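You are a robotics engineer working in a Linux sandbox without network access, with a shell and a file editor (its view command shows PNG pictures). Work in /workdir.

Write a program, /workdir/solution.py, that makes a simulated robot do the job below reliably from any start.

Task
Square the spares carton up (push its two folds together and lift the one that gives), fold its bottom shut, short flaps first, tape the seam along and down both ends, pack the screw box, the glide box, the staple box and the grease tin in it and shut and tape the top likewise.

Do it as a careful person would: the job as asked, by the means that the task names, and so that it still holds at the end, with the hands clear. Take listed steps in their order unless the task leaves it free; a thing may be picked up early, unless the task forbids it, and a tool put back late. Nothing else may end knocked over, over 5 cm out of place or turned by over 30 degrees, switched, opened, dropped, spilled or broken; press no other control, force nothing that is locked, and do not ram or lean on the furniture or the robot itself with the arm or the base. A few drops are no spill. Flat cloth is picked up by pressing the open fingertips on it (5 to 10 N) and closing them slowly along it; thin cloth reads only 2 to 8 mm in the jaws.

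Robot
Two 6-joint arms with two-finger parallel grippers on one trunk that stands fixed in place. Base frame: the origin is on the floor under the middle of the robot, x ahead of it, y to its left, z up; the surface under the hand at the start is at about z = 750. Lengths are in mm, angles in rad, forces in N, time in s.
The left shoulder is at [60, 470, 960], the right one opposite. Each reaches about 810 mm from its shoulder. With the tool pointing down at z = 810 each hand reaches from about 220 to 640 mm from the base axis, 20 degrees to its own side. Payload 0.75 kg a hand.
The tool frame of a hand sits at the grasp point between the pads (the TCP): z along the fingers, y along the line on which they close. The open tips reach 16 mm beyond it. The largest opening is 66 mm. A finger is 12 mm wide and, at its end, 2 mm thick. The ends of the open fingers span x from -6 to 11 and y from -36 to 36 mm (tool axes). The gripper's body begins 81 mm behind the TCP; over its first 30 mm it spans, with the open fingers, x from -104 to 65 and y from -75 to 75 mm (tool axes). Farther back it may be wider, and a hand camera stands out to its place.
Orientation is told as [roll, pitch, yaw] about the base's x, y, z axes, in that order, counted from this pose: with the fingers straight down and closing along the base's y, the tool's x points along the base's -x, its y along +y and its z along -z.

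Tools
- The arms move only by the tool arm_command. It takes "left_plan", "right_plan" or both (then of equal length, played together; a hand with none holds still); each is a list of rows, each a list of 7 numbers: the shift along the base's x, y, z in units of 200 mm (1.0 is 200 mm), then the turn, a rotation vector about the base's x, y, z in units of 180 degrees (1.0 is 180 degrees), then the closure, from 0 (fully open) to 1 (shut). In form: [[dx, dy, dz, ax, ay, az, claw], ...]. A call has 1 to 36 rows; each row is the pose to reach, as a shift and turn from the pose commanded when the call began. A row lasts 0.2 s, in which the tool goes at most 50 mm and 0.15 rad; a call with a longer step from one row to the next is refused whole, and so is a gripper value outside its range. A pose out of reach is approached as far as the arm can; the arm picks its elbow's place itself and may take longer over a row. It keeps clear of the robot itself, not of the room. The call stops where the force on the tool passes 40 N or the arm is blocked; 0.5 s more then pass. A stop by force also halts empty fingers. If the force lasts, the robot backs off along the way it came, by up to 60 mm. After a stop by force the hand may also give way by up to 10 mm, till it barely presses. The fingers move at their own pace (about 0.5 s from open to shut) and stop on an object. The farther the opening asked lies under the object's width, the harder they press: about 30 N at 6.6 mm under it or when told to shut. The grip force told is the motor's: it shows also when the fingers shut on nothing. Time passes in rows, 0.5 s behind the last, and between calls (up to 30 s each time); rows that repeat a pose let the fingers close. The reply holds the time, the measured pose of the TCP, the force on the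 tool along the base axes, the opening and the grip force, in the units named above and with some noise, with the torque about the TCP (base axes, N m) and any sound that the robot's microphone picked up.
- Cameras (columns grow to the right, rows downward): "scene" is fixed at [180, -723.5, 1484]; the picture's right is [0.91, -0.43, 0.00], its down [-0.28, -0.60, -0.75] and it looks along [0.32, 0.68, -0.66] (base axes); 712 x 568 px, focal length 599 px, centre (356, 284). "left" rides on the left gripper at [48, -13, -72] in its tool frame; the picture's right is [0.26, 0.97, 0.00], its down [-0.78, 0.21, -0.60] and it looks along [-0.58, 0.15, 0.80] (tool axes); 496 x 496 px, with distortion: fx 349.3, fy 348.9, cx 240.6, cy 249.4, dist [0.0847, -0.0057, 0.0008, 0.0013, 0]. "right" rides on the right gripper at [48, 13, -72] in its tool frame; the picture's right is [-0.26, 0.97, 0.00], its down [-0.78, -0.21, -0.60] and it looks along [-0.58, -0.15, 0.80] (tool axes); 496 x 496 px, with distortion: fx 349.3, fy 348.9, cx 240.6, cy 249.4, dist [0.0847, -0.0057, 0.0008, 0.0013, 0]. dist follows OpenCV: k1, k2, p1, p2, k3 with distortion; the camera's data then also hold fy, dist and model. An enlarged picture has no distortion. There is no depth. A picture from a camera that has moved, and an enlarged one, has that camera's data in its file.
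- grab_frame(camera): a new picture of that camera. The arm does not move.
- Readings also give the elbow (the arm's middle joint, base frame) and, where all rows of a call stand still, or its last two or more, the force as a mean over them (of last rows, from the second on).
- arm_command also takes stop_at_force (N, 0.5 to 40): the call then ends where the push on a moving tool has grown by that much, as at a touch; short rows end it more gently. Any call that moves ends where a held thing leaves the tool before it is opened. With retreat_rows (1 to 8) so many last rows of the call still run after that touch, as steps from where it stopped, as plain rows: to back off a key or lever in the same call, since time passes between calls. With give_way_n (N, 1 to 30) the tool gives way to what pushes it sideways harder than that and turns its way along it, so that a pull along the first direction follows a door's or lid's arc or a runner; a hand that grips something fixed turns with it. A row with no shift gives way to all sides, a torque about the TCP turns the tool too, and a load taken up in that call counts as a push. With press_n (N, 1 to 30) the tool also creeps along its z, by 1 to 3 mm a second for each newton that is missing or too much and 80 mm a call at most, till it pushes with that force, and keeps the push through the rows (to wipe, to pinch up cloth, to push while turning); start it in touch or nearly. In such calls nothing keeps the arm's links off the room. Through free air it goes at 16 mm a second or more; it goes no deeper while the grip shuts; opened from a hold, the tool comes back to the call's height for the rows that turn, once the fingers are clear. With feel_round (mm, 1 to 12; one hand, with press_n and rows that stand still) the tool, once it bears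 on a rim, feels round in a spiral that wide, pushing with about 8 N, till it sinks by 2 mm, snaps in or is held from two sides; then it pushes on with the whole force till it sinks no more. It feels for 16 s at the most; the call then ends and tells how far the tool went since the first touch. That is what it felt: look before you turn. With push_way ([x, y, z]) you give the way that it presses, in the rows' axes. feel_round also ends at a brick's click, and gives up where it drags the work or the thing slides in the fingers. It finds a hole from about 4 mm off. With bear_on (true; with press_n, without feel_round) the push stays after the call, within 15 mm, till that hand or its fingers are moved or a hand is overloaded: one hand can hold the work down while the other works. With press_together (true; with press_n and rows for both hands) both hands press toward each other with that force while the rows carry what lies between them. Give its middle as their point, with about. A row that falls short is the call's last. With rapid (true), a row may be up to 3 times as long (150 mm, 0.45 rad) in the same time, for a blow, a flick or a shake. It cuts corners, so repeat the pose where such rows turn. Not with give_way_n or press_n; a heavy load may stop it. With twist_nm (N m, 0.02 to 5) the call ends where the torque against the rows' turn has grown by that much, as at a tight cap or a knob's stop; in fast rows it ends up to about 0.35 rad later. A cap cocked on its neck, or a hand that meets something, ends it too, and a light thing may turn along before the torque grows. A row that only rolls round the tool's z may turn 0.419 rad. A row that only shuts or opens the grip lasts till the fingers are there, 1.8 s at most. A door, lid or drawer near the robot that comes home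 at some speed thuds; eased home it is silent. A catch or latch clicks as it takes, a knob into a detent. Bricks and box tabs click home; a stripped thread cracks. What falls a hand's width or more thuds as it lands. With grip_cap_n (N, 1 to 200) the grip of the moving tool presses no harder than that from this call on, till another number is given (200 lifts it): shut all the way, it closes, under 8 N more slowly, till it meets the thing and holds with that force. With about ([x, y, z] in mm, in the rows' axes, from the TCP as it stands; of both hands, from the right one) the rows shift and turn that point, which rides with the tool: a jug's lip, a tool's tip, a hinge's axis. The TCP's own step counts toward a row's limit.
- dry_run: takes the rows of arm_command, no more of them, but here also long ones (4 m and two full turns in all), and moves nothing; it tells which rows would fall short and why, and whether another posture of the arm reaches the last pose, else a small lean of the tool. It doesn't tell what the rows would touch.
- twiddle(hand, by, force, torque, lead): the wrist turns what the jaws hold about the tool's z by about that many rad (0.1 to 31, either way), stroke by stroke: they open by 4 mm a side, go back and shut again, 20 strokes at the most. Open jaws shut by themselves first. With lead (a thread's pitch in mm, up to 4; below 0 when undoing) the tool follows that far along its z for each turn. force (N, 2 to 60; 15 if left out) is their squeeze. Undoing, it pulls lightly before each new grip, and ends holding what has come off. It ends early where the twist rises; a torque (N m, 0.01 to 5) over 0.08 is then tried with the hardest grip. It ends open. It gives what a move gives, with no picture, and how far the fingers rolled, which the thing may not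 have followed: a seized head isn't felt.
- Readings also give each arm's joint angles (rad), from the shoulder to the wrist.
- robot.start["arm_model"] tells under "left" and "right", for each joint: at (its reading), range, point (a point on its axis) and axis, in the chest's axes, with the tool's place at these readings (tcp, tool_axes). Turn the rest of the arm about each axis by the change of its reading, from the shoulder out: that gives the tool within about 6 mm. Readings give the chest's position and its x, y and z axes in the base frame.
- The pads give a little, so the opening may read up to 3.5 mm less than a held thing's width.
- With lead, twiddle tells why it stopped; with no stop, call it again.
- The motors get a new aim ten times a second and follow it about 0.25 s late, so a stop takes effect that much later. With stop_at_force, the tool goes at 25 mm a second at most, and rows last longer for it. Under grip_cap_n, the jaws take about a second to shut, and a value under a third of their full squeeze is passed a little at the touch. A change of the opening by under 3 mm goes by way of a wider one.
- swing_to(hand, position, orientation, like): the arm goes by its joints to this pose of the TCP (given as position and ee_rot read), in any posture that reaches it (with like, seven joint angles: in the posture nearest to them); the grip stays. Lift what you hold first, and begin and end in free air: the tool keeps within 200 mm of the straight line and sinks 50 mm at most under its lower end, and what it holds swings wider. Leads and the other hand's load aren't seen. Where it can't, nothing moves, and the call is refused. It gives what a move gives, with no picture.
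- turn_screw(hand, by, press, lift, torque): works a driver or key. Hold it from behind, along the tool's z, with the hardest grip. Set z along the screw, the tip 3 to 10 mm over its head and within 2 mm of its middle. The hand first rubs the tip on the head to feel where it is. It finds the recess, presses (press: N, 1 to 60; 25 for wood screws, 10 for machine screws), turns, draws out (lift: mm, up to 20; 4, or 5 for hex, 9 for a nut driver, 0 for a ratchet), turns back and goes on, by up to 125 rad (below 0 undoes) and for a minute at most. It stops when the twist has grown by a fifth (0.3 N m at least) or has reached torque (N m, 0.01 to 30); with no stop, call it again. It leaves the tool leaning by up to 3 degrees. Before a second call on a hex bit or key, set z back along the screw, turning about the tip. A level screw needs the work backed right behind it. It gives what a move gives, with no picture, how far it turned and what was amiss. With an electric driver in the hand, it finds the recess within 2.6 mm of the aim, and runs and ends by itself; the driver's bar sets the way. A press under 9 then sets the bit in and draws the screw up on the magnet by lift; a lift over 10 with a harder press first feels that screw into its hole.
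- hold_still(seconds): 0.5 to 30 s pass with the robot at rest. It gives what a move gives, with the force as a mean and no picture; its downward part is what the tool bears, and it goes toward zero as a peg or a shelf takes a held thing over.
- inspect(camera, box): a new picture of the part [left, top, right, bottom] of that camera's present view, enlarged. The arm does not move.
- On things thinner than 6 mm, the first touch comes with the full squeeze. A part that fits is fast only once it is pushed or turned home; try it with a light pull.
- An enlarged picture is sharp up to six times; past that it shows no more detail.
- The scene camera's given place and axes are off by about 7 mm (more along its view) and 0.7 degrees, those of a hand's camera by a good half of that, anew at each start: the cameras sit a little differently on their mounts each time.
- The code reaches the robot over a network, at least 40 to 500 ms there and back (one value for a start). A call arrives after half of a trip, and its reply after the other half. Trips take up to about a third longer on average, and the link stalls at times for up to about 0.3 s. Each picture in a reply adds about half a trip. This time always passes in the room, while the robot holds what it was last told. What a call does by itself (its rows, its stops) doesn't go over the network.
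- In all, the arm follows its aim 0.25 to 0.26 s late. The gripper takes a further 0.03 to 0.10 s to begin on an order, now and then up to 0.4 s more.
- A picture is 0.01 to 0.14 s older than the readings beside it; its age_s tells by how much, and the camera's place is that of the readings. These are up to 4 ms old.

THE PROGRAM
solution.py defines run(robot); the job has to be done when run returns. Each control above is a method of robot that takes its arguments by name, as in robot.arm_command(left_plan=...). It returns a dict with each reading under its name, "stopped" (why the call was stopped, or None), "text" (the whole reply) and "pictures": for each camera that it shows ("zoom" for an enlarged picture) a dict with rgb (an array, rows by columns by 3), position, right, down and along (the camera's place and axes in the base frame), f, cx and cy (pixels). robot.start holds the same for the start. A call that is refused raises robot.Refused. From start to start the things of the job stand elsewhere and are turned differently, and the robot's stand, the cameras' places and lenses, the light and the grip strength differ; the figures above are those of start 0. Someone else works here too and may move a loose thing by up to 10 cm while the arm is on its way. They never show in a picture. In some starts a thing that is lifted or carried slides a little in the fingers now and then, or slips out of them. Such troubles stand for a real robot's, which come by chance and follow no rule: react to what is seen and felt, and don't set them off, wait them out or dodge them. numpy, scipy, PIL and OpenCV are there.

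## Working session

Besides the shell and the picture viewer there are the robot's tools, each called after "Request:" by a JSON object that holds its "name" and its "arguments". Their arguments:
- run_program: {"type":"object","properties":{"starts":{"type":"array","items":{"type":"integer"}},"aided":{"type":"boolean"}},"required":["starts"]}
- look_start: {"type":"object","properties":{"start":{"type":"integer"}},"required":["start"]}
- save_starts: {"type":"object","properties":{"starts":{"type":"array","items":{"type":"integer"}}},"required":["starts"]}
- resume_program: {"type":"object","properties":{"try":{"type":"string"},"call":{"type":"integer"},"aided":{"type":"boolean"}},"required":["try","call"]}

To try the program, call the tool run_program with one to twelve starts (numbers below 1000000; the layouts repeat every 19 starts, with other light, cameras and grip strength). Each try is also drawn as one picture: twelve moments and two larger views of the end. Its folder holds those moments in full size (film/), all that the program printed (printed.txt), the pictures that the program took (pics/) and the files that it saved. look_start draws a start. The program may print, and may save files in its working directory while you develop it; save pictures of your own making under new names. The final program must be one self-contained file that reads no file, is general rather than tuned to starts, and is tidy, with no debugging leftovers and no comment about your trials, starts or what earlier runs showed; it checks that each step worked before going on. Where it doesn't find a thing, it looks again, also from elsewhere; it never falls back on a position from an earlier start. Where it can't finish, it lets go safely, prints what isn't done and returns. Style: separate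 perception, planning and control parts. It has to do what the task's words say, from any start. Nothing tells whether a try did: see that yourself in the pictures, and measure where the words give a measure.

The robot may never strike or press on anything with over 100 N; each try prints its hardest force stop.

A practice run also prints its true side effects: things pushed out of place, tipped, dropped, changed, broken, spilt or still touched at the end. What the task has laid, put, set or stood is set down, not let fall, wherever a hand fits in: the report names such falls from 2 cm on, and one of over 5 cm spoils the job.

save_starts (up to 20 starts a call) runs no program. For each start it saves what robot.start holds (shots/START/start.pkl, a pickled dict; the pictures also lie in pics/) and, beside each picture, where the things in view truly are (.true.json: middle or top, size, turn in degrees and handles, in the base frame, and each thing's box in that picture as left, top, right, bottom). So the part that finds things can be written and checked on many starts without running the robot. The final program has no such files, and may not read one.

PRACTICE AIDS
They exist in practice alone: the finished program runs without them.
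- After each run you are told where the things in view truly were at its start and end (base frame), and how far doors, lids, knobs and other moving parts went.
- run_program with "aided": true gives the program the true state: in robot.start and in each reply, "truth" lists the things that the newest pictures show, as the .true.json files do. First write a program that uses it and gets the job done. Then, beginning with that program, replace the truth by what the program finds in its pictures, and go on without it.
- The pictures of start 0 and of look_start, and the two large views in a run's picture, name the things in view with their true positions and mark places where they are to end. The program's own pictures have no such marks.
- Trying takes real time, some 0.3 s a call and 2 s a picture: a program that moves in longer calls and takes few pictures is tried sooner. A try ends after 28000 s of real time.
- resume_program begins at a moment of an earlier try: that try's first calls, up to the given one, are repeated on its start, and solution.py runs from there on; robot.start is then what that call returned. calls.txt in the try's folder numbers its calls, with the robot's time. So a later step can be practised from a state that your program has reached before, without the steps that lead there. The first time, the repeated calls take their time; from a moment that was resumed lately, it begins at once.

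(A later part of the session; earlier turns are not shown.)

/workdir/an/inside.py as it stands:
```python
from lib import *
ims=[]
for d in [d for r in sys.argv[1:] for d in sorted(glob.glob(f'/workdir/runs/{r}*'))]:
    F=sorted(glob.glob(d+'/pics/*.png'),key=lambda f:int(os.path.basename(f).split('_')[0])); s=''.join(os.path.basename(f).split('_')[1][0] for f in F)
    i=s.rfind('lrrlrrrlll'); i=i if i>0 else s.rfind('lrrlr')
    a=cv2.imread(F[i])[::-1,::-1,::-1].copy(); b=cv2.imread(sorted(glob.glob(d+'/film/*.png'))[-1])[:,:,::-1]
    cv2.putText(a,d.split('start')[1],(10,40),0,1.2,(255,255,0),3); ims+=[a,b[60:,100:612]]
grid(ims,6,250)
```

```bash
cd /workdir; sed -n 1,24p runs/088_start81/log.txt | cut -c1-170 | grep -v disc; cat an/calls.py; ./py an/calls.py 088_start81 38 70 445,-66,750,-90 | cut -c1-170; grep -h -A1 "overbend done" runs/08[2-8]*/log.txt | grep -o "\[[-0-9,]*\]" | cut -d, -f5 | tr '\n' ' '; grep -h "lift_fold done" runs/08[5-8]*/log.txt | grep -o "\[.*\]" | tr '\n' ' '
```

```text
== find the things 0 t=0 c=0
    survey doubt 2.5 t=41 c=26
    see carton [442,-135,750,-93,2,0,0,0,0] m=0.92 d=0.3 Lo | true 441,-141,756 yaw -93  t=74 c=33
== square the carton up 0 t=74 c=33
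   TROUBLE Trouble('the fold has not given') t=109 c=53 @ lift_fold:1329 < square_up:1660
     t=109 | l p=403,71,771 e=-2,0,-3 a=0.5 F=10,-10,-6 o=0.0 | r p=405,-308,792 e=0,1,0 a=0.2 F=10,2,-8 o=65.9
    see carton [404,-133,750,-91,2,-4,2,0,1] m=0.94 d=0.5 Lo | true 403,-138,756 yaw -91  t=125 c=60
== square the carton up 1 t=125 c=60
    lift_fold done  [-1.1, 0.5] t=156 c=78
    overbend done   t=172 c=84
    see carton [401,-68,749,-90,78,0,-2,0,-2] m=0.93 d=0.4 Lo | true 400,-73,828 yaw -90 lw79 t=178 c=88
== stand it bottom up 0 t=178 c=88
    carry done   t=213 c=100
    see carton [387,-137,748,-89,92,-2,0,1,0] m=0.93 d=0.5 So | true 386,-142,874 yaw -90 lw92 t=229 c=107
== place it for folding 0 t=229 c=107
    carry done   t=261 c=119
    see carton [382,-151,748,-49,88,-1,-1,0,0] m=0.96 d=0.4 So | true 382,-156,874 yaw -49 lw88 t=277 c=126
== fold the bottom shut 0 t=277 c=126
from lib import *
run,a,b=sys.argv[1],int(sys.argv[2]),int(sys.argv[3])
R=records(run); C=Calibration(pickle.load(open(glob.glob(f'/workdir/runs/{run}*/start.pkl')[0],'rb')))
F=Pose() if len(sys.argv)<5 else level(*map(float,sys.argv[4].split(',')))
tip=vec(3,0,16)
r0=lambda v:','.join('%d'%round(x) for x in v)
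for i,(name,k,r,sent,err) in enumerate(R,1):
    if a<=i<=b and 'left_joint angles' in r:
        C.assume(err); s='%d %s t=%.0f n=%d'%(i,name[:5],r['t'],len(k.get('left_plan',k.get('right_plan',[]))))
        for h in SIDES:
            P=C.hand(h,joint_angles(r,h)); f=np.array(r.get(h+'_mean force',r[h+'_ft_force']))
            nxt=R[i][3][h] if i<len(R) else sent[h]
            lag=(read_pose(r,h)@tip-Pose(*nxt)@tip)@F.R
            s+=' | %s e=%s F=%s o=%.1f g=%.0f'%(r0(F.inv()@(P@tip)),r0(lag),r0(f@F.R),r[h+'_opening'],r[h+'_finger_force'])
        print(s, r['stopped'] or '')
38 arm_c t=86 n=2 | -133,4,1 e=-1,-3,-1 F=0,1,11 o=0.0 g=20 | 238,-13,14 e=1,-1,1 F=2,-3,8 o=65.8 g=0 
39 arm_c t=87 n=2 | -133,4,0 e=-1,-2,2 F=-4,-4,14 o=0.0 g=21 | 238,-12,14 e=1,-1,4 F=4,-7,19 o=65.4 g=0 
40 arm_c t=88 n=2 | -132,4,0 e=-1,-3,4 F=-11,-10,20 o=0.0 g=20 | 239,-12,14 e=1,-1,3 F=4,-7,20 o=65.4 g=0 
41 arm_c t=89 n=3 | -132,5,8 e=-5,-6,-22 F=10,11,-6 o=0.0 g=20 | 239,-12,30 e=3,-8,-15 F=1,-1,-7 o=65.9 g=0 
42 arm_c t=90 n=3 | -126,7,1 e=-6,-3,-6 F=-10,-10,7 o=0.0 g=20 | 233,-12,20 e=4,-6,-5 F=2,-7,4 o=65.9 g=0 
43 arm_c t=91 n=1 | -125,6,1 e=-5,-3,-13 F=4,6,-1 o=0.0 g=20 | 231,-10,21 e=4,-8,-12 F=1,-4,-5 o=65.9 g=0 
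44 arm_c t=92 n=1 | -126,5,0 e=-6,-4,-22 F=9,12,-7 o=0.0 g=20 | 230,-9,24 e=3,-5,-11 F=-2,6,-6 o=65.9 g=0 
45 arm_c t=93 n=1 | -125,4,1 e=-8,-7,-25 F=4,4,-7 o=0.0 g=20 | 230,-12,23 e=2,-2,-4 F=-1,6,-1 o=65.9 g=0 
46 arm_c t=94 n=1 | -123,6,3 e=-7,-8,-23 F=0,1,-4 o=0.0 g=20 | 230,-11,22 e=2,-2,-1 F=0,1,4 o=65.9 g=0 
47 arm_c t=95 n=3 | -118,7,2 e=-6,-3,-8 F=-9,-10,2 o=0.0 g=21 | 224,-12,20 e=4,-5,-5 F=4,-8,3 o=65.9 g=0 
48 arm_c t=98 n=10 | -117,9,3 e=-33,20,-17 F=-8,5,3 o=0.0 g=21 | 224,-9,21 e=26,2,-10 F=12,-2,2 o=65.9 g=0 
49 arm_c t=100 n=8 | -119,-36,3 e=-24,24,-5 F=-8,5,9 o=0.0 g=20 | 222,-44,21 e=19,7,-4 F=7,2,3 o=65.9 g=0 
50 arm_c t=102 n=5 | -119,-36,3 e=-42,30,-18 F=-21,-3,7 o=0.0 g=20 | 222,-44,20 e=32,9,-9 F=17,-2,0 o=66.0 g=0 
51 arm_c t=105 n=12 | -119,-36,3 e=-42,30,-18 F=-21,-1,6 o=0.0 g=20 | 216,-37,85 e=44,13,-18 F=21,-1,-5 o=66.0 g=0 
52 arm_c t=107 n=7 | -118,-36,3 e=-41,30,-18 F=-19,-1,4 o=0.0 g=20 | 222,-43,31 e=32,13,-4 F=16,1,5 o=66.0 g=0 
53 arm_c t=109 n=8 | -131,-45,6 e=-4,-6,-20 F=10,10,-6 o=0.0 g=21 | 236,-43,27 e=1,-4,-8 F=-2,10,-8 o=65.9 g=0 
55 arm_c t=111 n=5 | -139,-46,58 e=-6,-8,-23 F=2,0,-6 o=66.1 g=0 | 243,-44,79 e=0,-8,-13 F=-1,-1,-7 o=65.9 g=0 
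56 arm_c t=116 n=21 | -299,-1,514 e=4,4,-11 F=5,6,6 o=66.1 g=0 | 243,-42,81 e=0,-7,-12 F=0,1,-6 o=65.9 g=0 
57 arm_c t=120 n=20 | -299,-2,513 e=4,3,-11 F=4,6,4 o=66.1 g=0 | 168,-1,519 e=-3,5,-17 F=1,0,-6 o=65.9 g=0 
58 arm_c t=125 n=19 | -170,-152,345 e=-1,0,-7 F=-8,-6,-7 o=66.1 g=0 | 203,-3,347 e=2,0,-6 F=5,-12,-8 o=65.9 g=0 
61 arm_c t=133 n=26 | -135,-40,54 e=-1,-1,-5 F=1,0,4 o=0.0 g=21 | 237,-44,73 e=1,0,1 F=0,2,4 o=65.9 g=0 
62 arm_c t=134 n=2 | -135,-40,16 e=-2,-2,-4 F=1,1,4 o=0.0 g=20 | 236,-44,32 e=0,0,0 F=1,3,5 o=65.9 g=0 
63 arm_c t=136 n=5 | -135,-41,3 e=-2,-2,-3 F=0,2,5 o=0.0 g=20 | 236,-45,18 e=1,-1,-1 F=-1,3,4 o=65.9 g=0 
64 arm_c t=137 n=2 | -135,-41,0 e=-2,-2,-4 F=0,1,5 o=0.0 g=20 | 236,-43,15 e=0,0,-1 F=0,3,5 o=65.9 g=0 
65 arm_c t=138 n=2 | -135,-40,0 e=-2,-2,-1 F=-2,-1,9 o=0.0 g=21 | 237,-44,13 e=1,0,1 F=0,2,11 o=65.9 g=0 
66 arm_c t=139 n=2 | -135,-41,-1 e=-2,-2,2 F=-5,-4,14 o=0.0 g=20 | 236,-44,14 e=1,1,3 F=3,-3,20 o=65.3 g=0 
67 arm_c t=140 n=2 | -134,-40,0 e=-2,-2,4 F=-7,-5,21 o=0.0 g=21 | 236,-43,14 e=1,1,3 F=3,-3,18 o=65.3 g=0 
68 arm_c t=141 n=3 | -136,-40,7 e=-7,-6,-20 F=5,6,-7 o=0.0 g=21 | 236,-46,31 e=2,-9,-12 F=-1,0,-8 o=65.6 g=0 
69 arm_c t=143 n=3 | -129,-39,0 e=-7,-4,-6 F=-11,-10,7 o=0.0 g=21 | 231,-45,20 e=3,-7,-4 F=2,-7,5 o=65.6 g=0 
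70 arm_c t=143 n=1 | -127,-38,0 e=-7,-3,-7 F=-9,-7,5 o=0.0 g=21 | 229,-43,20 e=3,-5,-4 F=3,-9,3 o=65.6 g=0 
78 78 78 78 78 78 78 78 78 79 79 79 79 78 78 78 78 78 79 79 79 78 79 78 78 80 78 78 [0.6, 0.1] [0.6, 1.4] [1.7, 1.6] [0.6, 1.8] [0.8, -0.3] [-0.1, -2.3] [0.2, 0.2] [0.3, 1.1] [-1.0, 1.6] [0.9, -0.2] [0.1, 0.5] [0.1, 1.1] [-0.6, 0.5] [0.9, 1.6] [0.7, 0.4] [0.5, 0.5] [0.5, 1.4] [0.4, 0.4] [0.2, 1.1] [0.4, 0.3] [1.4, 0.2] [-1.1, 0.5] 
```

```bash
cd /workdir && cat src/*.py > solution.py && python3 -m py_compile solution.py && cp -r src old/src_089
```

```text
(no output)
```

Request:
{"name": "run_program", "arguments": {"starts": [82,83,84,85,86,87,88,89,90,91,92,93]}}

```text
start 82: the program ran to its end; ended at 1243 s after 629 calls; force stops 0; side effects: none; picture: runs/089_start82/film.png
truly, at the start (base frame, mm): spares carton middle [430.0, -200.0, 752.0], turned -90.0 degrees; screw box middle [475.0, 156.0, 771.0], turned 166.0 degrees; spares carton inside top [387.0, -200.0, 828.0], turned -90.0 degrees; glide box middle [361.0, 78.0, 781.0], turned 166.0 degrees; staple box middle [386.0, 177.0, 768.0], turned 166.0 degrees; grease tin middle [450.0, 55.0, 774.0], turned 166.0 degrees; spares carton back wall middle [430.0, -350.0, 761.0], turned to 178.0 degrees (shut 90.0, open 0.0); spares carton back bottom flap middle [343.0, -350.0, 761.0], turned to 0.0 degrees (shut 90.0, open 0.0); spares carton right wall middle [430.0, -385.0, 754.0], turned to 2.0 degrees (shut 90.0, open 0.0); spares carton right bottom flap middle [347.0, -385.0, 754.0], turned to -0.0 degrees (shut 90.0, open 0.0); spares carton back top flap middle [516.0, -350.0, 761.0], turned to 0.0 degrees (shut 90.0, open 0.0); spares carton right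 top flap middle [512.0, -385.0, 754.0], turned to -0.0 degrees (shut 90.0, open 0.0); spares carton front bottom flap middle [343.0, -200.0, 752.0], turned to 0.0 degrees (shut 90.0, open 0.0); spares carton left wall middle [430.0, -165.0, 758.0], turned to 2.0 degrees (shut 90.0, open 0.0); spares carton left bottom flap middle [347.0, -165.0, 758.0], turned to 0.0 degrees (shut 90.0, open 0.0); picking tray middle [418.0, 117.0, 757.0], turned 166.0 degrees
truly, at the end (base frame, mm): spares carton middle [447.0, -100.0, 800.0], turned -54.0 degrees; spares carton right top flap middle [427.0, -208.0, 844.0], turned to 90.1 degrees (shut 90.0, open 0.0); spares carton back top flap middle [356.0, -172.0, 848.0], turned to 90.1 degrees (shut 90.0, open 0.0); spares carton front top flap middle [415.0, -123.0, 848.0], turned to 90.3 degrees (shut 90.0, open 0.0)
truly, parts that move: spares carton back wall turns from 90 (shut) to 0 (open) degrees: 178 at the start, 45 to 178 on the way, 92.2 at the end; spares carton back bottom flap turns from 90 (shut) to 0 (open) degrees: 0 at the start, 0 to 90.3 on the way, 90 at the end; spares carton right wall turns from 90 (shut) to 0 (open) degrees: 2 at the start, 2 to 135 on the way, 87.8 at the end; spares carton right bottom flap turns from 90 (shut) to 0 (open) degrees: -0 at the start, -0 to 158.3 on the way, 89.7 at the end; spares carton back top flap turns from 90 (shut) to 0 (open) degrees: 0 at the start, -42.6 to 90.3 on the way, 90.1 at the end; spares carton right top flap turns from 90 (shut) to 0 (open) degrees: -0 at the start, -0 to 163.9 on the way, 90.1 at the end; spares carton front bottom flap turns from 90 (shut) to 0 (open) degrees: 0 at the start, 0 to 90.3 on the way, 90 at the end; spares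 carton left wall turns from 90 (shut) to 0 (open) degrees: 2 at the start, 2 to 135 on the way, 87.8 at the end
Trouble on try 1 to pack the glide box: stopped in row 4 (left hand): the held thing left the tool; the commanded pose is now the measured one
The carton is packed, shut and taped.

start 83: the program ran to its end; ended at 1365 s after 568 calls; force stops 0; side effects: none; picture: runs/089_start83/film.png
truly, at the start (base frame, mm): spares carton middle [389.0, -217.0, 752.0], turned -97.0 degrees; screw box middle [350.0, 132.0, 771.0], turned 9.0 degrees; spares carton inside top [348.0, -211.0, 828.0], turned -97.0 degrees; glide box middle [426.0, 248.0, 781.0], turned 9.0 degrees; staple box middle [441.0, 147.0, 768.0], turned 9.0 degrees; grease tin middle [335.0, 234.0, 774.0], turned 9.0 degrees; spares carton left bottom flap middle [312.0, -171.0, 758.0], turned to 0.0 degrees (shut 90.0, open 0.0); spares carton front bottom flap middle [304.0, -206.0, 752.0], turned to 0.0 degrees (shut 90.0, open 0.0); spares carton left wall middle [394.0, -182.0, 758.0], turned to 2.0 degrees (shut 90.0, open 0.0); picking tray middle [388.0, 190.0, 757.0], turned 9.0 degrees; spares carton left top flap middle [476.0, -193.0, 758.0], turned to 0.0 degrees (shut 90.0, open 0.0); spares carton back bottom flap middle [284.0, -354.0, 761.0], turned to 0.0 degrees (shut 90.0, open 0.0); spares carton front top flap middle [475.0, -228.0, 752.0], turned to 0.0 degrees (shut 90.0, open 0.0); spares carton back wall middle [370.0, -366.0, 761.0], turned to 178.0 degrees (shut 90.0, open 0.0); screw middle [586.0, -76.0, 821.0], turned -90.0 degrees; spares carton right bottom flap middle [284.0, -390.0, 754.0], turned to -0.0 degrees (shut 90.0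, open 0.0)
truly, at the end (base frame, mm): spares carton middle [404.0, -101.0, 800.0], turned -54.0 degrees; spares carton right top flap middle [386.0, -209.0, 844.0], turned to 90.4 degrees (shut 90.0, open 0.0); spares carton front top flap middle [373.0, -123.0, 848.0], turned to 90.3 degrees (shut 90.0, open 0.0); spares carton back top flap middle [314.0, -173.0, 848.0], turned to 90.1 degrees (shut 90.0, open 0.0)
truly, parts that move: spares carton left bottom flap turns from 90 (shut) to 0 (open) degrees: 0 at the start, 0 to 153.9 on the way, 89.7 at the end; spares carton front bottom flap turns from 90 (shut) to 0 (open) degrees: 0 at the start, 0 to 90.3 on the way, 90 at the end; spares carton left wall turns from 90 (shut) to 0 (open) degrees: 2 at the start, 2 to 135 on the way, 87.5 at the end; spares carton left top flap turns from 90 (shut) to 0 (open) degrees: 0 at the start, 0 to 92 on the way, 90 at the end; spares carton back bottom flap turns from 90 (shut) to 0 (open) degrees: 0 at the start, 0 to 90.3 on the way, 90 at the end; spares carton front top flap turns from 90 (shut) to 0 (open) degrees: 0 at the start, -41.6 to 90.4 on the way, 90.3 at the end; spares carton back wall turns from 90 (shut) to 0 (open) degrees: 178 at the start, 45 to 178 on the way, 92.5 at the end; spares carton right bottom flap turns from 90 (shut) to 0 (open) degrees: -0 at the start, -0 to 159.8 on the way, 89.7 at the end
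Trouble on try 1 to tape the top: stopped in row 10 (right hand): the held thing left the tool; the commanded pose is now the measured one
The carton is packed, shut and taped.

start 84: the program ran to its end; ended at 1159 s after 549 calls; force stops 0; side effects: none; picture: runs/089_start84/film.png
truly, at the start (base frame, mm): spares carton middle [393.0, -140.0, 752.0], turned -91.0 degrees; screw box middle [427.0, 107.0, 771.0], turned 98.0 degrees; spares carton inside top [351.0, -140.0, 828.0], turned -91.0 degrees; glide box middle [311.0, 182.0, 781.0], turned 98.0 degrees; staple box middle [412.0, 197.0, 768.0], turned 98.0 degrees; grease tin middle [325.0, 91.0, 774.0], turned 98.0 degrees; picking tray middle [369.0, 145.0, 757.0], turned 98.0 degrees; spares carton left bottom flap middle [311.0, -104.0, 758.0], turned to 0.0 degrees (shut 90.0, open 0.0); spares carton front bottom flap middle [306.0, -139.0, 752.0], turned to 0.0 degrees (shut 90.0, open 0.0); spares carton left wall middle [393.0, -105.0, 758.0], turned to 2.0 degrees (shut 90.0, open 0.0); spares carton back bottom flap middle [304.0, -289.0, 761.0], turned to 0.0 degrees (shut 90.0, open 0.0); spares carton back wall middle [390.0, -290.0, 761.0], turned to 178.0 degrees (shut 90.0, open 0.0); screw middle [586.0, 24.0, 821.0], turned -90.0 degrees; spares carton left top flap middle [476.0, -107.0, 758.0], turned to 0.0 degrees (shut 90.0, open 0.0); spares carton front top flap middle [479.0, -142.0, 752.0], turned to 0.0 degrees (shut 90.0, open 0.0); spares carton back top flap middle [476.0, -292.0, 761.0], turned to 0.0 degrees (shut 90.0, open 0.0)
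truly, at the end (base frame, mm): spares carton middle [410.0, -102.0, 800.0], turned -54.0 degrees; spares carton front top flap middle [379.0, -124.0, 848.0], turned to 90.3 degrees (shut 90.0, open 0.0); spares carton back top flap middle [320.0, -175.0, 848.0], turned to 90.1 degrees (shut 90.0, open 0.0)
truly, parts that move: spares carton left bottom flap turns from 90 (shut) to 0 (open) degrees: 0 at the start, 0 to 157.2 on the way, 89.7 at the end; spares carton front bottom flap turns from 90 (shut) to 0 (open) degrees: 0 at the start, 0 to 90.3 on the way, 90 at the end; spares carton left wall turns from 90 (shut) to 0 (open) degrees: 2 at the start, 2 to 135 on the way, 87.5 at the end; spares carton back bottom flap turns from 90 (shut) to 0 (open) degrees: 0 at the start, 0 to 90.3 on the way, 90 at the end; spares carton back wall turns from 90 (shut) to 0 (open) degrees: 178 at the start, 45 to 178 on the way, 92.5 at the end; spares carton left top flap turns from 90 (shut) to 0 (open) degrees: 0 at the start, 0 to 92.1 on the way, 90 at the end; spares carton front top flap turns from 90 (shut) to 0 (open) degrees: 0 at the start, -33.7 to 90.4 on the way, 90.3 at the end; spares carton back top flap turns from 90 (shut) to 0 (open) degrees: 0 at the start, -42.1 to 90.3 on the way, 90.1 at the end
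The carton is packed, shut and taped.

start 85: the program ran to its end; ended at 1160 s after 540 calls; force stops 0; side effects: none; picture: runs/089_start85/film.png
truly, at the start (base frame, mm): spares carton middle [329.0, 0.0, 752.0], turned -90.0 degrees; screw box middle [355.0, 338.0, 771.0], turned 88.0 degrees; spares carton inside top [287.0, 0.0, 828.0], turned -90.0 degrees; glide box middle [253.0, 434.0, 781.0], turned 88.0 degrees; staple box middle [355.0, 430.0, 768.0], turned 88.0 degrees; grease tin middle [251.0, 342.0, 774.0], turned 88.0 degrees; spares carton left bottom flap middle [247.0, 35.0, 758.0], turned to 0.0 degrees (shut 90.0, open 0.0); spares carton left wall middle [329.0, 35.0, 758.0], turned to 2.0 degrees (shut 90.0, open 0.0); spares carton front bottom flap middle [243.0, 0.0, 752.0], turned to 0.0 degrees (shut 90.0, open 0.0); spares carton left top flap middle [412.0, 35.0, 758.0], turned to 0.0 degrees (shut 90.0, open 0.0); spares carton front top flap middle [416.0, 0.0, 752.0], turned to 0.0 degrees (shut 90.0, open 0.0); spares carton back bottom flap middle [243.0, -150.0, 761.0], turned to 0.0 degrees (shut 90.0, open 0.0); spares carton back wall middle [330.0, -150.0, 761.0], turned to 178.0 degrees (shut 90.0, open 0.0); picking tray middle [304.0, 386.0, 757.0], turned 88.0 degrees; spares carton back top flap middle [416.0, -150.0, 761.0], turned to 0.0 degrees (shut 90.0, open 0.0); screw middle [536.0, 124.0, 821.0], turned -90.0 degrees
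truly, at the end (base frame, mm): spares carton middle [382.0, -100.0, 800.0], turned -54.0 degrees; spares carton right top flap middle [364.0, -208.0, 844.0], turned to 90.1 degrees (shut 90.0, open 0.0)
truly, parts that move: spares carton left bottom flap turns from 90 (shut) to 0 (open) degrees: 0 at the start, 0 to 157.2 on the way, 89.7 at the end; spares carton left wall turns from 90 (shut) to 0 (open) degrees: 2 at the start, 2 to 135 on the way, 87.5 at the end; spares carton front bottom flap turns from 90 (shut) to 0 (open) degrees: 0 at the start, 0 to 90.3 on the way, 90 at the end; spares carton left top flap turns from 90 (shut) to 0 (open) degrees: 0 at the start, 0 to 92.1 on the way, 90 at the end; spares carton front top flap turns from 90 (shut) to 0 (open) degrees: 0 at the start, -39.6 to 90.3 on the way, 90.3 at the end; spares carton back bottom flap turns from 90 (shut) to 0 (open) degrees: 0 at the start, 0 to 90.3 on the way, 90 at the end; spares carton back wall turns from 90 (shut) to 0 (open) degrees: 178 at the start, 45 to 178 on the way, 92.5 at the end; spares carton back top flap turns from 90 (shut) to 0 (open) degrees: 0 at the start, -42.2 to 90.3 on the way, 90.1 at the end
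The carton is packed, shut and taped.

start 86: the program ran to its end; ended at 1209 s after 549 calls; force stops 0; side effects: none; picture: runs/089_start86/film.png
truly, at the start (base frame, mm): spares carton middle [336.0, -64.0, 752.0], turned -93.0 degrees; screw box middle [300.0, 219.0, 771.0], turned 19.0 degrees; spares carton inside top [294.0, -62.0, 828.0], turned -93.0 degrees; glide box middle [353.0, 348.0, 781.0], turned 19.0 degrees; staple box middle [386.0, 251.0, 768.0], turned 19.0 degrees; grease tin middle [266.0, 318.0, 774.0], turned 19.0 degrees; spares carton left wall middle [338.0, -29.0, 758.0], turned to 2.0 degrees (shut 90.0, open 0.0); picking tray middle [326.0, 284.0, 757.0], turned 19.0 degrees; spares carton left top flap middle [420.0, -33.0, 758.0], turned to 0.0 degrees (shut 90.0, open 0.0); spares carton front top flap middle [422.0, -69.0, 752.0], turned to 0.0 degrees (shut 90.0, open 0.0); spares carton left bottom flap middle [255.0, -24.0, 758.0], turned to 0.0 degrees (shut 90.0, open 0.0); spares carton front bottom flap middle [250.0, -59.0, 752.0], turned to 0.0 degrees (shut 90.0, open 0.0); screw middle [536.0, 74.0, 821.0], turned -90.0 degrees; spares carton back wall middle [328.0, -214.0, 761.0], turned to 178.0 degrees (shut 90.0, open 0.0); spares carton back top flap middle [414.0, -218.0, 761.0], turned to 0.0 degrees (shut 90.0, open 0.0); spares carton back bottom flap middle [242.0, -209.0, 761.0], turned to 0.0 degrees (shut 90.0, open 0.0)
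truly, at the end (base frame, mm): spares carton middle [386.0, -101.0, 800.0], turned -54.0 degrees; carton leaflet middle [670.0, -160.0, 963.0], turned -90.0 degrees; spares carton right top flap middle [368.0, -209.0, 844.0], turned to 90.2 degrees (shut 90.0, open 0.0); spares carton front top flap middle [355.0, -123.0, 848.0], turned to 90.3 degrees (shut 90.0, open 0.0)
truly, parts that move: spares carton left wall turns from 90 (shut) to 0 (open) degrees: 2 at the start, 2 to 135 on the way, 87.5 at the end; spares carton left top flap turns from 90 (shut) to 0 (open) degrees: 0 at the start, 0 to 92.1 on the way, 90 at the end; spares carton front top flap turns from 90 (shut) to 0 (open) degrees: 0 at the start, -42.6 to 90.3 on the way, 90.3 at the end; spares carton left bottom flap turns from 90 (shut) to 0 (open) degrees: 0 at the start, 0 to 155.5 on the way, 89.7 at the end; spares carton front bottom flap turns from 90 (shut) to 0 (open) degrees: 0 at the start, 0 to 90.3 on the way, 90 at the end; spares carton back wall turns from 90 (shut) to 0 (open) degrees: 178 at the start, 45 to 178 on the way, 92.5 at the end; spares carton back top flap turns from 90 (shut) to 0 (open) degrees: 0 at the start, -41 to 90.3 on the way, 90.1 at the end; spares carton back bottom flap turns from 90 (shut) to 0 (open) degrees: 0 at the start, 0 to 90.3 on the way, 90 at the end
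The carton is packed, shut and taped.

start 87: the program ran to its end; ended at 1135 s after 548 calls; force stops 0; side effects: none; picture: runs/089_start87/film.png
truly, at the start (base frame, mm): spares carton middle [370.0, -106.0, 752.0], turned -92.0 degrees; screw box middle [384.0, 136.0, 771.0], turned 96.0 degrees; spares carton inside top [328.0, -105.0, 828.0], turned -92.0 degrees; glide box middle [270.0, 216.0, 781.0], turned 96.0 degrees; staple box middle [372.0, 227.0, 768.0], turned 96.0 degrees; grease tin middle [280.0, 125.0, 774.0], turned 96.0 degrees; picking tray middle [327.0, 176.0, 757.0], turned 96.0 degrees; screw middle [536.0, -26.0, 821.0], turned -90.0 degrees; spares carton left bottom flap middle [289.0, -69.0, 758.0], turned to 0.0 degrees (shut 90.0, open 0.0); spares carton left wall middle [371.0, -71.0, 758.0], turned to 2.0 degrees (shut 90.0, open 0.0); spares carton left top flap middle [454.0, -73.0, 758.0], turned to 0.0 degrees (shut 90.0, open 0.0); spares carton front bottom flap middle [284.0, -104.0, 752.0], turned to 0.0 degrees (shut 90.0, open 0.0); cross-head screwdriver middle [566.0, 150.0, 764.0], turned -95.0 degrees; spares carton back bottom flap middle [280.0, -253.0, 761.0], turned to 0.0 degrees (shut 90.0, open 0.0); spares carton front top flap middle [457.0, -109.0, 752.0], turned to 0.0 degrees (shut 90.0, open 0.0); spares carton back wall middle [366.0, -256.0, 761.0], turned to 178.0 degrees (shut 90.0, open 0.0)
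truly, at the end (base frame, mm): spares carton middle [390.0, -105.0, 800.0], turned -55.0 degrees; carton leaflet middle [670.0, -260.0, 963.0], turned -90.0 degrees; spares carton right top flap middle [369.0, -212.0, 844.0], turned to 90.1 degrees (shut 90.0, open 0.0); spares carton front top flap middle [358.0, -126.0, 848.0], turned to 90.3 degrees (shut 90.0, open 0.0)
truly, parts that move: spares carton left bottom flap turns from 90 (shut) to 0 (open) degrees: 0 at the start, 0 to 159 on the way, 89.7 at the end; spares carton left wall turns from 90 (shut) to 0 (open) degrees: 2 at the start, 2 to 135 on the way, 87.5 at the end; spares carton left top flap turns from 90 (shut) to 0 (open) degrees: 0 at the start, 0 to 92.1 on the way, 90 at the end; spares carton front bottom flap turns from 90 (shut) to 0 (open) degrees: 0 at the start, 0 to 90.3 on the way, 90 at the end; spares carton back bottom flap turns from 90 (shut) to 0 (open) degrees: 0 at the start, 0 to 90.3 on the way, 90 at the end; spares carton front top flap turns from 90 (shut) to 0 (open) degrees: 0 at the start, -39 to 90.3 on the way, 90.3 at the end; spares carton back wall turns from 90 (shut) to 0 (open) degrees: 178 at the start, 45 to 178 on the way, 92.5 at the end; spares carton back top flap turns from 90 (shut) to 0 (open) degrees: 0 at the start, -40.6 to 90.3 on the way, 90 at the end
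The carton is packed, shut and taped.

start 88: the program ran to its end; ended at 1097 s after 545 calls; force stops 0; side effects: none; picture: runs/089_start88/film.png
truly, at the start (base frame, mm): spares carton middle [385.0, -47.0, 752.0], turned -100.0 degrees; screw box middle [371.0, 320.0, 772.0], turned 0.0 degrees; spares carton inside top [344.0, -39.0, 828.0], turned -100.0 degrees; glide box middle [463.0, 423.0, 783.0], turned 0.0 degrees; staple box middle [463.0, 321.0, 769.0], turned 0.0 degrees; grease tin middle [371.0, 424.0, 776.0], turned 0.0 degrees; spares carton left wall middle [391.0, -12.0, 758.0], turned to 2.0 degrees (shut 90.0, open 0.0); spares carton left bottom flap middle [310.0, 2.0, 758.0], turned to 0.0 degrees (shut 90.0, open 0.0); spares carton front bottom flap middle [300.0, -32.0, 752.0], turned to 0.0 degrees (shut 90.0, open 0.0); spares carton left top flap middle [472.0, -27.0, 758.0], turned to 0.0 degrees (shut 90.0, open 0.0); spares carton front top flap middle [470.0, -62.0, 752.0], turned to 0.0 degrees (shut 90.0, open 0.0); spares carton back wall middle [358.0, -194.0, 761.0], turned to 178.0 degrees (shut 90.0, open 0.0); spares carton back bottom flap middle [273.0, -179.0, 761.0], turned to 0.0 degrees (shut 90.0, open 0.0); spares carton back top flap middle [443.0, -210.0, 761.0], turned to 0.0 degrees (shut 90.0, open 0.0); picking tray middle [416.0, 371.0, 758.0], turned 0.0 degrees; carton leaflet middle [720.0, -110.0, 963.0], turned -90.0 degrees
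truly, at the end (base frame, mm): spares carton middle [402.0, -103.0, 800.0], turned -55.0 degrees; spares carton front top flap middle [371.0, -125.0, 848.0], turned to 90.3 degrees (shut 90.0, open 0.0); spares carton back top flap middle [311.0, -174.0, 848.0], turned to 90.1 degrees (shut 90.0, open 0.0)
truly, parts that move: spares carton left wall turns from 90 (shut) to 0 (open) degrees: 2 at the start, 2 to 135 on the way, 87.6 at the end; spares carton left bottom flap turns from 90 (shut) to 0 (open) degrees: 0 at the start, 0 to 157.3 on the way, 89.7 at the end; spares carton front bottom flap turns from 90 (shut) to 0 (open) degrees: 0 at the start, 0 to 90.3 on the way, 90 at the end; spares carton left top flap turns from 90 (shut) to 0 (open) degrees: 0 at the start, 0 to 92.1 on the way, 90 at the end; spares carton front top flap turns from 90 (shut) to 0 (open) degrees: 0 at the start, -41.3 to 90.3 on the way, 90.3 at the end; spares carton back wall turns from 90 (shut) to 0 (open) degrees: 178 at the start, 45 to 178 on the way, 92.4 at the end; spares carton back bottom flap turns from 90 (shut) to 0 (open) degrees: 0 at the start, 0 to 90.3 on the way, 90 at the end; spares carton back top flap turns from 90 (shut) to 0 (open) degrees: 0 at the start, -41.6 to 90.3 on the way, 90.1 at the end
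The carton is packed, shut and taped.

start 89: the program ran to its end; ended at 1249 s after 538 calls; force stops 0; side effects: none; picture: runs/089_start89/film.png
truly, at the start (base frame, mm): spares carton middle [434.0, -67.0, 752.0], turned -83.0 degrees; screw box middle [504.0, 346.0, 771.0], turned 114.0 degrees; spares carton inside top [392.0, -72.0, 828.0], turned -83.0 degrees; glide box middle [372.0, 388.0, 781.0], turned 114.0 degrees; staple box middle [465.0, 429.0, 768.0], turned 114.0 degrees; grease tin middle [409.0, 304.0, 774.0], turned 114.0 degrees; spares carton left bottom flap middle [348.0, -43.0, 758.0], turned to 0.0 degrees (shut 90.0, open 0.0); spares carton front bottom flap middle [348.0, -78.0, 752.0], turned to 0.0 degrees (shut 90.0, open 0.0); spares carton left wall middle [429.0, -32.0, 758.0], turned to 2.0 degrees (shut 90.0, open 0.0); spares carton back bottom flap middle [367.0, -227.0, 761.0], turned to 0.0 degrees (shut 90.0, open 0.0); spares carton left top flap middle [511.0, -22.0, 758.0], turned to 0.0 degrees (shut 90.0, open 0.0); spares carton front top flap middle [520.0, -56.0, 752.0], turned to 0.0 degrees (shut 90.0, open 0.0); spares carton back wall middle [453.0, -216.0, 761.0], turned to 178.0 degrees (shut 90.0, open 0.0); picking tray middle [438.0, 367.0, 757.0], turned 114.0 degrees; spares carton back top flap middle [538.0, -205.0, 761.0], turned to 0.0 degrees (shut 90.0, open 0.0); screw middle [636.0, 74.0, 821.0], turned -90.0 degrees
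truly, at the end (base frame, mm): spares carton middle [450.0, -103.0, 800.0], turned -54.0 degrees; spares carton back top flap middle [360.0, -176.0, 848.0], turned to 90.0 degrees (shut 90.0, open 0.0); spares carton front top flap middle [419.0, -126.0, 848.0], turned to 90.3 degrees (shut 90.0, open 0.0)
truly, parts that move: spares carton left bottom flap turns from 90 (shut) to 0 (open) degrees: 0 at the start, 0 to 157.8 on the way, 89.7 at the end; spares carton front bottom flap turns from 90 (shut) to 0 (open) degrees: 0 at the start, 0 to 90.4 on the way, 90 at the end; spares carton left wall turns from 90 (shut) to 0 (open) degrees: 2 at the start, 2 to 135 on the way, 87.5 at the end; spares carton back bottom flap turns from 90 (shut) to 0 (open) degrees: 0 at the start, 0 to 90.3 on the way, 90 at the end; spares carton left top flap turns from 90 (shut) to 0 (open) degrees: 0 at the start, 0 to 92.1 on the way, 90 at the end; spares carton front top flap turns from 90 (shut) to 0 (open) degrees: 0 at the start, -40.7 to 90.3 on the way, 90.3 at the end; spares carton back wall turns from 90 (shut) to 0 (open) degrees: 178 at the start, 45 to 178 on the way, 92.5 at the end; spares carton back top flap turns from 90 (shut) to 0 (open) degrees: 0 at the start, -39.6 to 90.3 on the way, 90 at the end
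The carton is packed, shut and taped.

start 90: the program ran to its end; ended at 1214 s after 548 calls; force stops 0; side effects: none; picture: runs/089_start90/film.png
truly, at the start (base frame, mm): screw box middle [259.0, 306.0, 771.0], turned 5.0 degrees; spares carton inside top [287.0, 0.0, 828.0], turned -90.0 degrees; glide box middle [342.0, 418.0, 781.0], turned 5.0 degrees; staple box middle [350.0, 316.0, 768.0], turned 5.0 degrees; grease tin middle [250.0, 410.0, 774.0], turned 5.0 degrees; spares carton left wall middle [330.0, 35.0, 758.0], turned to 2.0 degrees (shut 90.0, open 0.0); spares carton left bottom flap middle [247.0, 35.0, 758.0], turned to 0.0 degrees (shut 90.0, open 0.0); spares carton front bottom flap middle [243.0, 0.0, 752.0], turned to 0.0 degrees (shut 90.0, open 0.0); spares carton left top flap middle [412.0, 35.0, 758.0], turned to 0.0 degrees (shut 90.0, open 0.0); spares carton front top flap middle [416.0, 0.0, 752.0], turned to 0.0 degrees (shut 90.0, open 0.0); spares carton back wall middle [329.0, -150.0, 761.0], turned to 178.0 degrees (shut 90.0, open 0.0); spares carton back bottom flap middle [243.0, -150.0, 761.0], turned to 0.0 degrees (shut 90.0, open 0.0); spares carton back top flap middle [416.0, -150.0, 761.0], turned to 0.0 degrees (shut 90.0, open 0.0); screw middle [536.0, 124.0, 821.0], turned -90.0 degrees; spares carton right wall middle [329.0, -185.0, 754.0], turned to 2.0 degrees (shut 90.0, open 0.0); spares carton right bottom flap middle [247.0, -185.0, 754.0], turned to -0.0 degrees (shut 90.0, open 0.0)
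truly, at the end (base frame, mm): spares carton middle [388.0, -99.0, 800.0], turned -55.0 degrees; spares carton right top flap middle [369.0, -207.0, 843.0], turned to 91.0 degrees (shut 90.0, open 0.0); carton leaflet middle [670.0, -110.0, 963.0], turned -90.0 degrees; spares carton front top flap middle [357.0, -121.0, 848.0], turned to 90.3 degrees (shut 90.0, open 0.0)
truly, parts that move: spares carton left wall turns from 90 (shut) to 0 (open) degrees: 2 at the start, 2 to 135 on the way, 87.5 at the end; spares carton left bottom flap turns from 90 (shut) to 0 (open) degrees: 0 at the start, 0 to 157.5 on the way, 89.7 at the end; spares carton front bottom flap turns from 90 (shut) to 0 (open) degrees: 0 at the start, 0 to 90.3 on the way, 90 at the end; spares carton left top flap turns from 90 (shut) to 0 (open) degrees: 0 at the start, 0 to 92.1 on the way, 90 at the end; spares carton front top flap turns from 90 (shut) to 0 (open) degrees: 0 at the start, -39.3 to 90.3 on the way, 90.3 at the end; spares carton back wall turns from 90 (shut) to 0 (open) degrees: 178 at the start, 45 to 178 on the way, 92.5 at the end; spares carton back bottom flap turns from 90 (shut) to 0 (open) degrees: 0 at the start, 0 to 90.3 on the way, 90 at the end; spares carton back top flap turns from 90 (shut) to 0 (open) degrees: 0 at the start, -41.9 to 90.3 on the way, 90.1 at the end
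The carton is packed, shut and taped.

start 91: the program ran to its end; ended at 1094 s after 551 calls; force stops 0; side effects: none; picture: runs/089_start91/film.png
truly, at the start (base frame, mm): spares carton middle [362.0, -162.0, 752.0], turned -89.0 degrees; screw box middle [354.0, 271.0, 771.0], turned -167.0 degrees; spares carton inside top [320.0, -164.0, 828.0], turned -89.0 degrees; glide box middle [288.0, 149.0, 781.0], turned -167.0 degrees; staple box middle [265.0, 248.0, 768.0], turned -167.0 degrees; grease tin middle [378.0, 170.0, 774.0], turned -167.0 degrees; picking tray middle [321.0, 210.0, 757.0], turned -167.0 degrees; spares carton left wall middle [361.0, -127.0, 758.0], turned to 2.0 degrees (shut 90.0, open 0.0); spares carton back wall middle [366.0, -312.0, 761.0], turned to 178.0 degrees (shut 90.0, open 0.0); spares carton left top flap middle [443.0, -125.0, 758.0], turned to 0.0 degrees (shut 90.0, open 0.0); spares carton front top flap middle [448.0, -160.0, 752.0], turned to 0.0 degrees (shut 90.0, open 0.0); spares carton left bottom flap middle [278.0, -129.0, 758.0], turned to 0.0 degrees (shut 90.0, open 0.0); spares carton front bottom flap middle [276.0, -165.0, 752.0], turned to 0.0 degrees (shut 90.0, open 0.0); spares carton back top flap middle [452.0, -310.0, 761.0], turned to 0.0 degrees (shut 90.0, open 0.0); spares carton back bottom flap middle [279.0, -315.0, 761.0], turned to 0.0 degrees (shut 90.0, open 0.0); spares carton right wall middle [367.0, -348.0, 754.0], turned to 2.0 degrees (shut 90.0, open 0.0)
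truly, at the end (base frame, mm): spares carton middle [386.0, -103.0, 800.0], turned -54.0 degrees; carton leaflet middle [670.0, -260.0, 963.0], turned -90.0 degrees; spares carton right top flap middle [367.0, -211.0, 844.0], turned to 90.1 degrees (shut 90.0, open 0.0); spares carton front top flap middle [355.0, -125.0, 848.0], turned to 90.3 degrees (shut 90.0, open 0.0)
truly, parts that move: spares carton left wall turns from 90 (shut) to 0 (open) degrees: 2 at the start, 2 to 135 on the way, 87.5 at the end; spares carton back wall turns from 90 (shut) to 0 (open) degrees: 178 at the start, 45 to 178 on the way, 92.5 at the end; spares carton left top flap turns from 90 (shut) to 0 (open) degrees: 0 at the start, 0 to 92.1 on the way, 90 at the end; spares carton front top flap turns from 90 (shut) to 0 (open) degrees: 0 at the start, -43.4 to 90.3 on the way, 90.3 at the end; spares carton left bottom flap turns from 90 (shut) to 0 (open) degrees: 0 at the start, 0 to 158.6 on the way, 89.7 at the end; spares carton front bottom flap turns from 90 (shut) to 0 (open) degrees: 0 at the start, 0 to 90.3 on the way, 90 at the end; spares carton back top flap turns from 90 (shut) to 0 (open) degrees: 0 at the start, -39.4 to 90.3 on the way, 90.1 at the end; spares carton back bottom flap turns from 90 (shut) to 0 (open) degrees: 0 at the start, 0 to 90.3 on the way, 90 at the end
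The carton is packed, shut and taped.

start 92: the program ran to its end; ended at 1135 s after 551 calls; force stops 0; side effects: none; picture: runs/089_start92/film.png
truly, at the start (base frame, mm): spares carton middle [421.0, -57.0, 752.0], turned -90.0 degrees; screw box middle [372.0, 225.0, 771.0], turned 2.0 degrees; spares carton inside top [379.0, -57.0, 828.0], turned -90.0 degrees; glide box middle [460.0, 333.0, 781.0], turned 2.0 degrees; staple box middle [464.0, 231.0, 768.0], turned 2.0 degrees; grease tin middle [368.0, 329.0, 774.0], turned 2.0 degrees; picking tray middle [416.0, 279.0, 757.0], turned 2.0 degrees; spares carton left bottom flap middle [338.0, -22.0, 758.0], turned to 0.0 degrees (shut 90.0, open 0.0); spares carton front bottom flap middle [335.0, -57.0, 752.0], turned to 0.0 degrees (shut 90.0, open 0.0); spares carton back bottom flap middle [335.0, -207.0, 761.0], turned to 0.0 degrees (shut 90.0, open 0.0); cross-head screwdriver middle [666.0, 200.0, 764.0], turned -95.0 degrees; spares carton left wall middle [421.0, -22.0, 758.0], turned to 2.0 degrees (shut 90.0, open 0.0); spares carton right bottom flap middle [339.0, -242.0, 754.0], turned to -0.0 degrees (shut 90.0, open 0.0); spares carton back wall middle [421.0, -207.0, 761.0], turned to 178.0 degrees (shut 90.0, open 0.0); spares carton right wall middle [421.0, -242.0, 754.0], turned to 2.0 degrees (shut 90.0, open 0.0); spares carton left top flap middle [503.0, -22.0, 758.0], turned to 0.0 degrees (shut 90.0, open 0.0)
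truly, at the end (base frame, mm): spares carton middle [438.0, -100.0, 800.0], turned -54.0 degrees; spares carton right top flap middle [420.0, -208.0, 844.0], turned to 90.1 degrees (shut 90.0, open 0.0); spares carton back top flap middle [349.0, -174.0, 848.0], turned to 90.0 degrees (shut 90.0, open 0.0); spares carton front top flap middle [407.0, -123.0, 848.0], turned to 90.3 degrees (shut 90.0, open 0.0)
truly, parts that move: spares carton left bottom flap turns from 90 (shut) to 0 (open) degrees: 0 at the start, 0 to 159.5 on the way, 89.7 at the end; spares carton front bottom flap turns from 90 (shut) to 0 (open) degrees: 0 at the start, 0 to 90.3 on the way, 90 at the end; spares carton back bottom flap turns from 90 (shut) to 0 (open) degrees: 0 at the start, 0 to 90.3 on the way, 90 at the end; spares carton left wall turns from 90 (shut) to 0 (open) degrees: 2 at the start, 2 to 135 on the way, 87.5 at the end; spares carton right bottom flap turns from 90 (shut) to 0 (open) degrees: -0 at the start, -0 to 158 on the way, 89.7 at the end; spares carton back wall turns from 90 (shut) to 0 (open) degrees: 178 at the start, 45 to 178 on the way, 92.5 at the end; spares carton right wall turns from 90 (shut) to 0 (open) degrees: 2 at the start, 2 to 135 on the way, 87.5 at the end; spares carton left top flap turns from 90 (shut) to 0 (open) degrees: 0 at the start, 0 to 92.1 on the way, 90 at the end
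The carton is packed, shut and taped.

start 93: the program ran to its end; ended at 1279 s after 567 calls; force stops 0; side effects: none; picture: runs/089_start93/film.png
truly, at the start (base frame, mm): spares carton middle [379.0, -100.0, 752.0], turned -90.0 degrees; screw box middle [328.0, 226.0, 771.0], turned -90.0 degrees; spares carton inside top [337.0, -100.0, 828.0], turned -90.0 degrees; glide box middle [432.0, 134.0, 781.0], turned -90.0 degrees; staple box middle [330.0, 134.0, 768.0], turned -90.0 degrees; grease tin middle [432.0, 226.0, 774.0], turned -90.0 degrees; spares carton left bottom flap middle [297.0, -65.0, 758.0], turned to 0.0 degrees (shut 90.0, open 0.0); spares carton left wall middle [379.0, -65.0, 758.0], turned to 2.0 degrees (shut 90.0, open 0.0); spares carton front bottom flap middle [293.0, -100.0, 752.0], turned to 0.0 degrees (shut 90.0, open 0.0); spares carton back bottom flap middle [293.0, -250.0, 761.0], turned to 0.0 degrees (shut 90.0, open 0.0); spares carton left top flap middle [462.0, -65.0, 758.0], turned to 0.0 degrees (shut 90.0, open 0.0); spares carton back wall middle [380.0, -250.0, 761.0], turned to 178.0 degrees (shut 90.0, open 0.0); spares carton front top flap middle [466.0, -100.0, 752.0], turned to 0.0 degrees (shut 90.0, open 0.0); spares carton right bottom flap middle [297.0, -285.0, 754.0], turned to -0.0 degrees (shut 90.0, open 0.0); spares carton right wall middle [380.0, -285.0, 754.0], turned to 2.0 degrees (shut 90.0, open 0.0); spares carton back top flap middle [466.0, -250.0, 761.0], turned to 0.0 degrees (shut 90.0, open 0.0)
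truly, at the end (base frame, mm): spares carton middle [396.0, -101.0, 800.0], turned -53.0 degrees; spares carton right top flap middle [379.0, -208.0, 844.0], turned to 90.3 degrees (shut 90.0, open 0.0); spares carton front top flap middle [366.0, -124.0, 848.0], turned to 90.3 degrees (shut 90.0, open 0.0); spares carton back top flap middle [307.0, -173.0, 848.0], turned to 90.2 degrees (shut 90.0, open 0.0)
truly, parts that move: spares carton left bottom flap turns from 90 (shut) to 0 (open) degrees: 0 at the start, 0 to 155.2 on the way, 89.7 at the end; spares carton left wall turns from 90 (shut) to 0 (open) degrees: 2 at the start, 2 to 135 on the way, 88.1 at the end; spares carton front bottom flap turns from 90 (shut) to 0 (open) degrees: 0 at the start, -0.5 to 90.3 on the way, 90 at the end; spares carton back bottom flap turns from 90 (shut) to 0 (open) degrees: 0 at the start, 0 to 90.3 on the way, 90 at the end; spares carton left top flap turns from 90 (shut) to 0 (open) degrees: 0 at the start, 0 to 92.1 on the way, 90 at the end; spares carton back wall turns from 90 (shut) to 0 (open) degrees: 178 at the start, 45 to 178 on the way, 91.9 at the end; spares carton front top flap turns from 90 (shut) to 0 (open) degrees: 0 at the start, -42.8 to 90.3 on the way, 90.3 at the end; spares carton right bottom flap turns from 90 (shut) to 0 (open) degrees: -0 at the start, -0 to 158 on the way, 89.7 at the end
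Trouble on try 1 to tape the top: stopped in row 2 (right hand): the held thing left the tool; the commanded pose is now the measured one
The carton is packed, shut and taped.
```

```bash
cd /workdir && ./py an/final.py 089 | tr '\n' ';' && cp view/a.png view/b.png && ./py an/inside.py 089
```

```text
089_start82 ['[1. 1. 1.]', '[1.   0.71 1.  ]', '[1. 1. 1.]'];089_start83 ['[1. 1. 1.]', '[1. 1. 1.]'];089_start84 ['[1. 1. 1.]', '[1. 1. 1.]'];089_start85 ['[1. 1. 1.]', '[1. 1. 1.]'];089_start86 ['[1. 1. 1.]', '[1. 1. 1.]'];089_start87 ['[1. 1. 1.]', '[1. 1. 1.]'];089_start88 ['[1. 1. 1.]', '[1. 1. 1.]'];089_start89 ['[1. 1. 1.]', '[1. 1. 1.]'];089_start90 ['[1. 1. 1.]', '[1. 1. 1.]'];089_start91 ['[1. 1. 1.]', '[1. 1. 1.]'];089_start92 ['[1. 1. 1.]', '[1. 1. 1.]'];089_start93 ['[1. 1. 1.]', '[1. 1. 1.]'];
```

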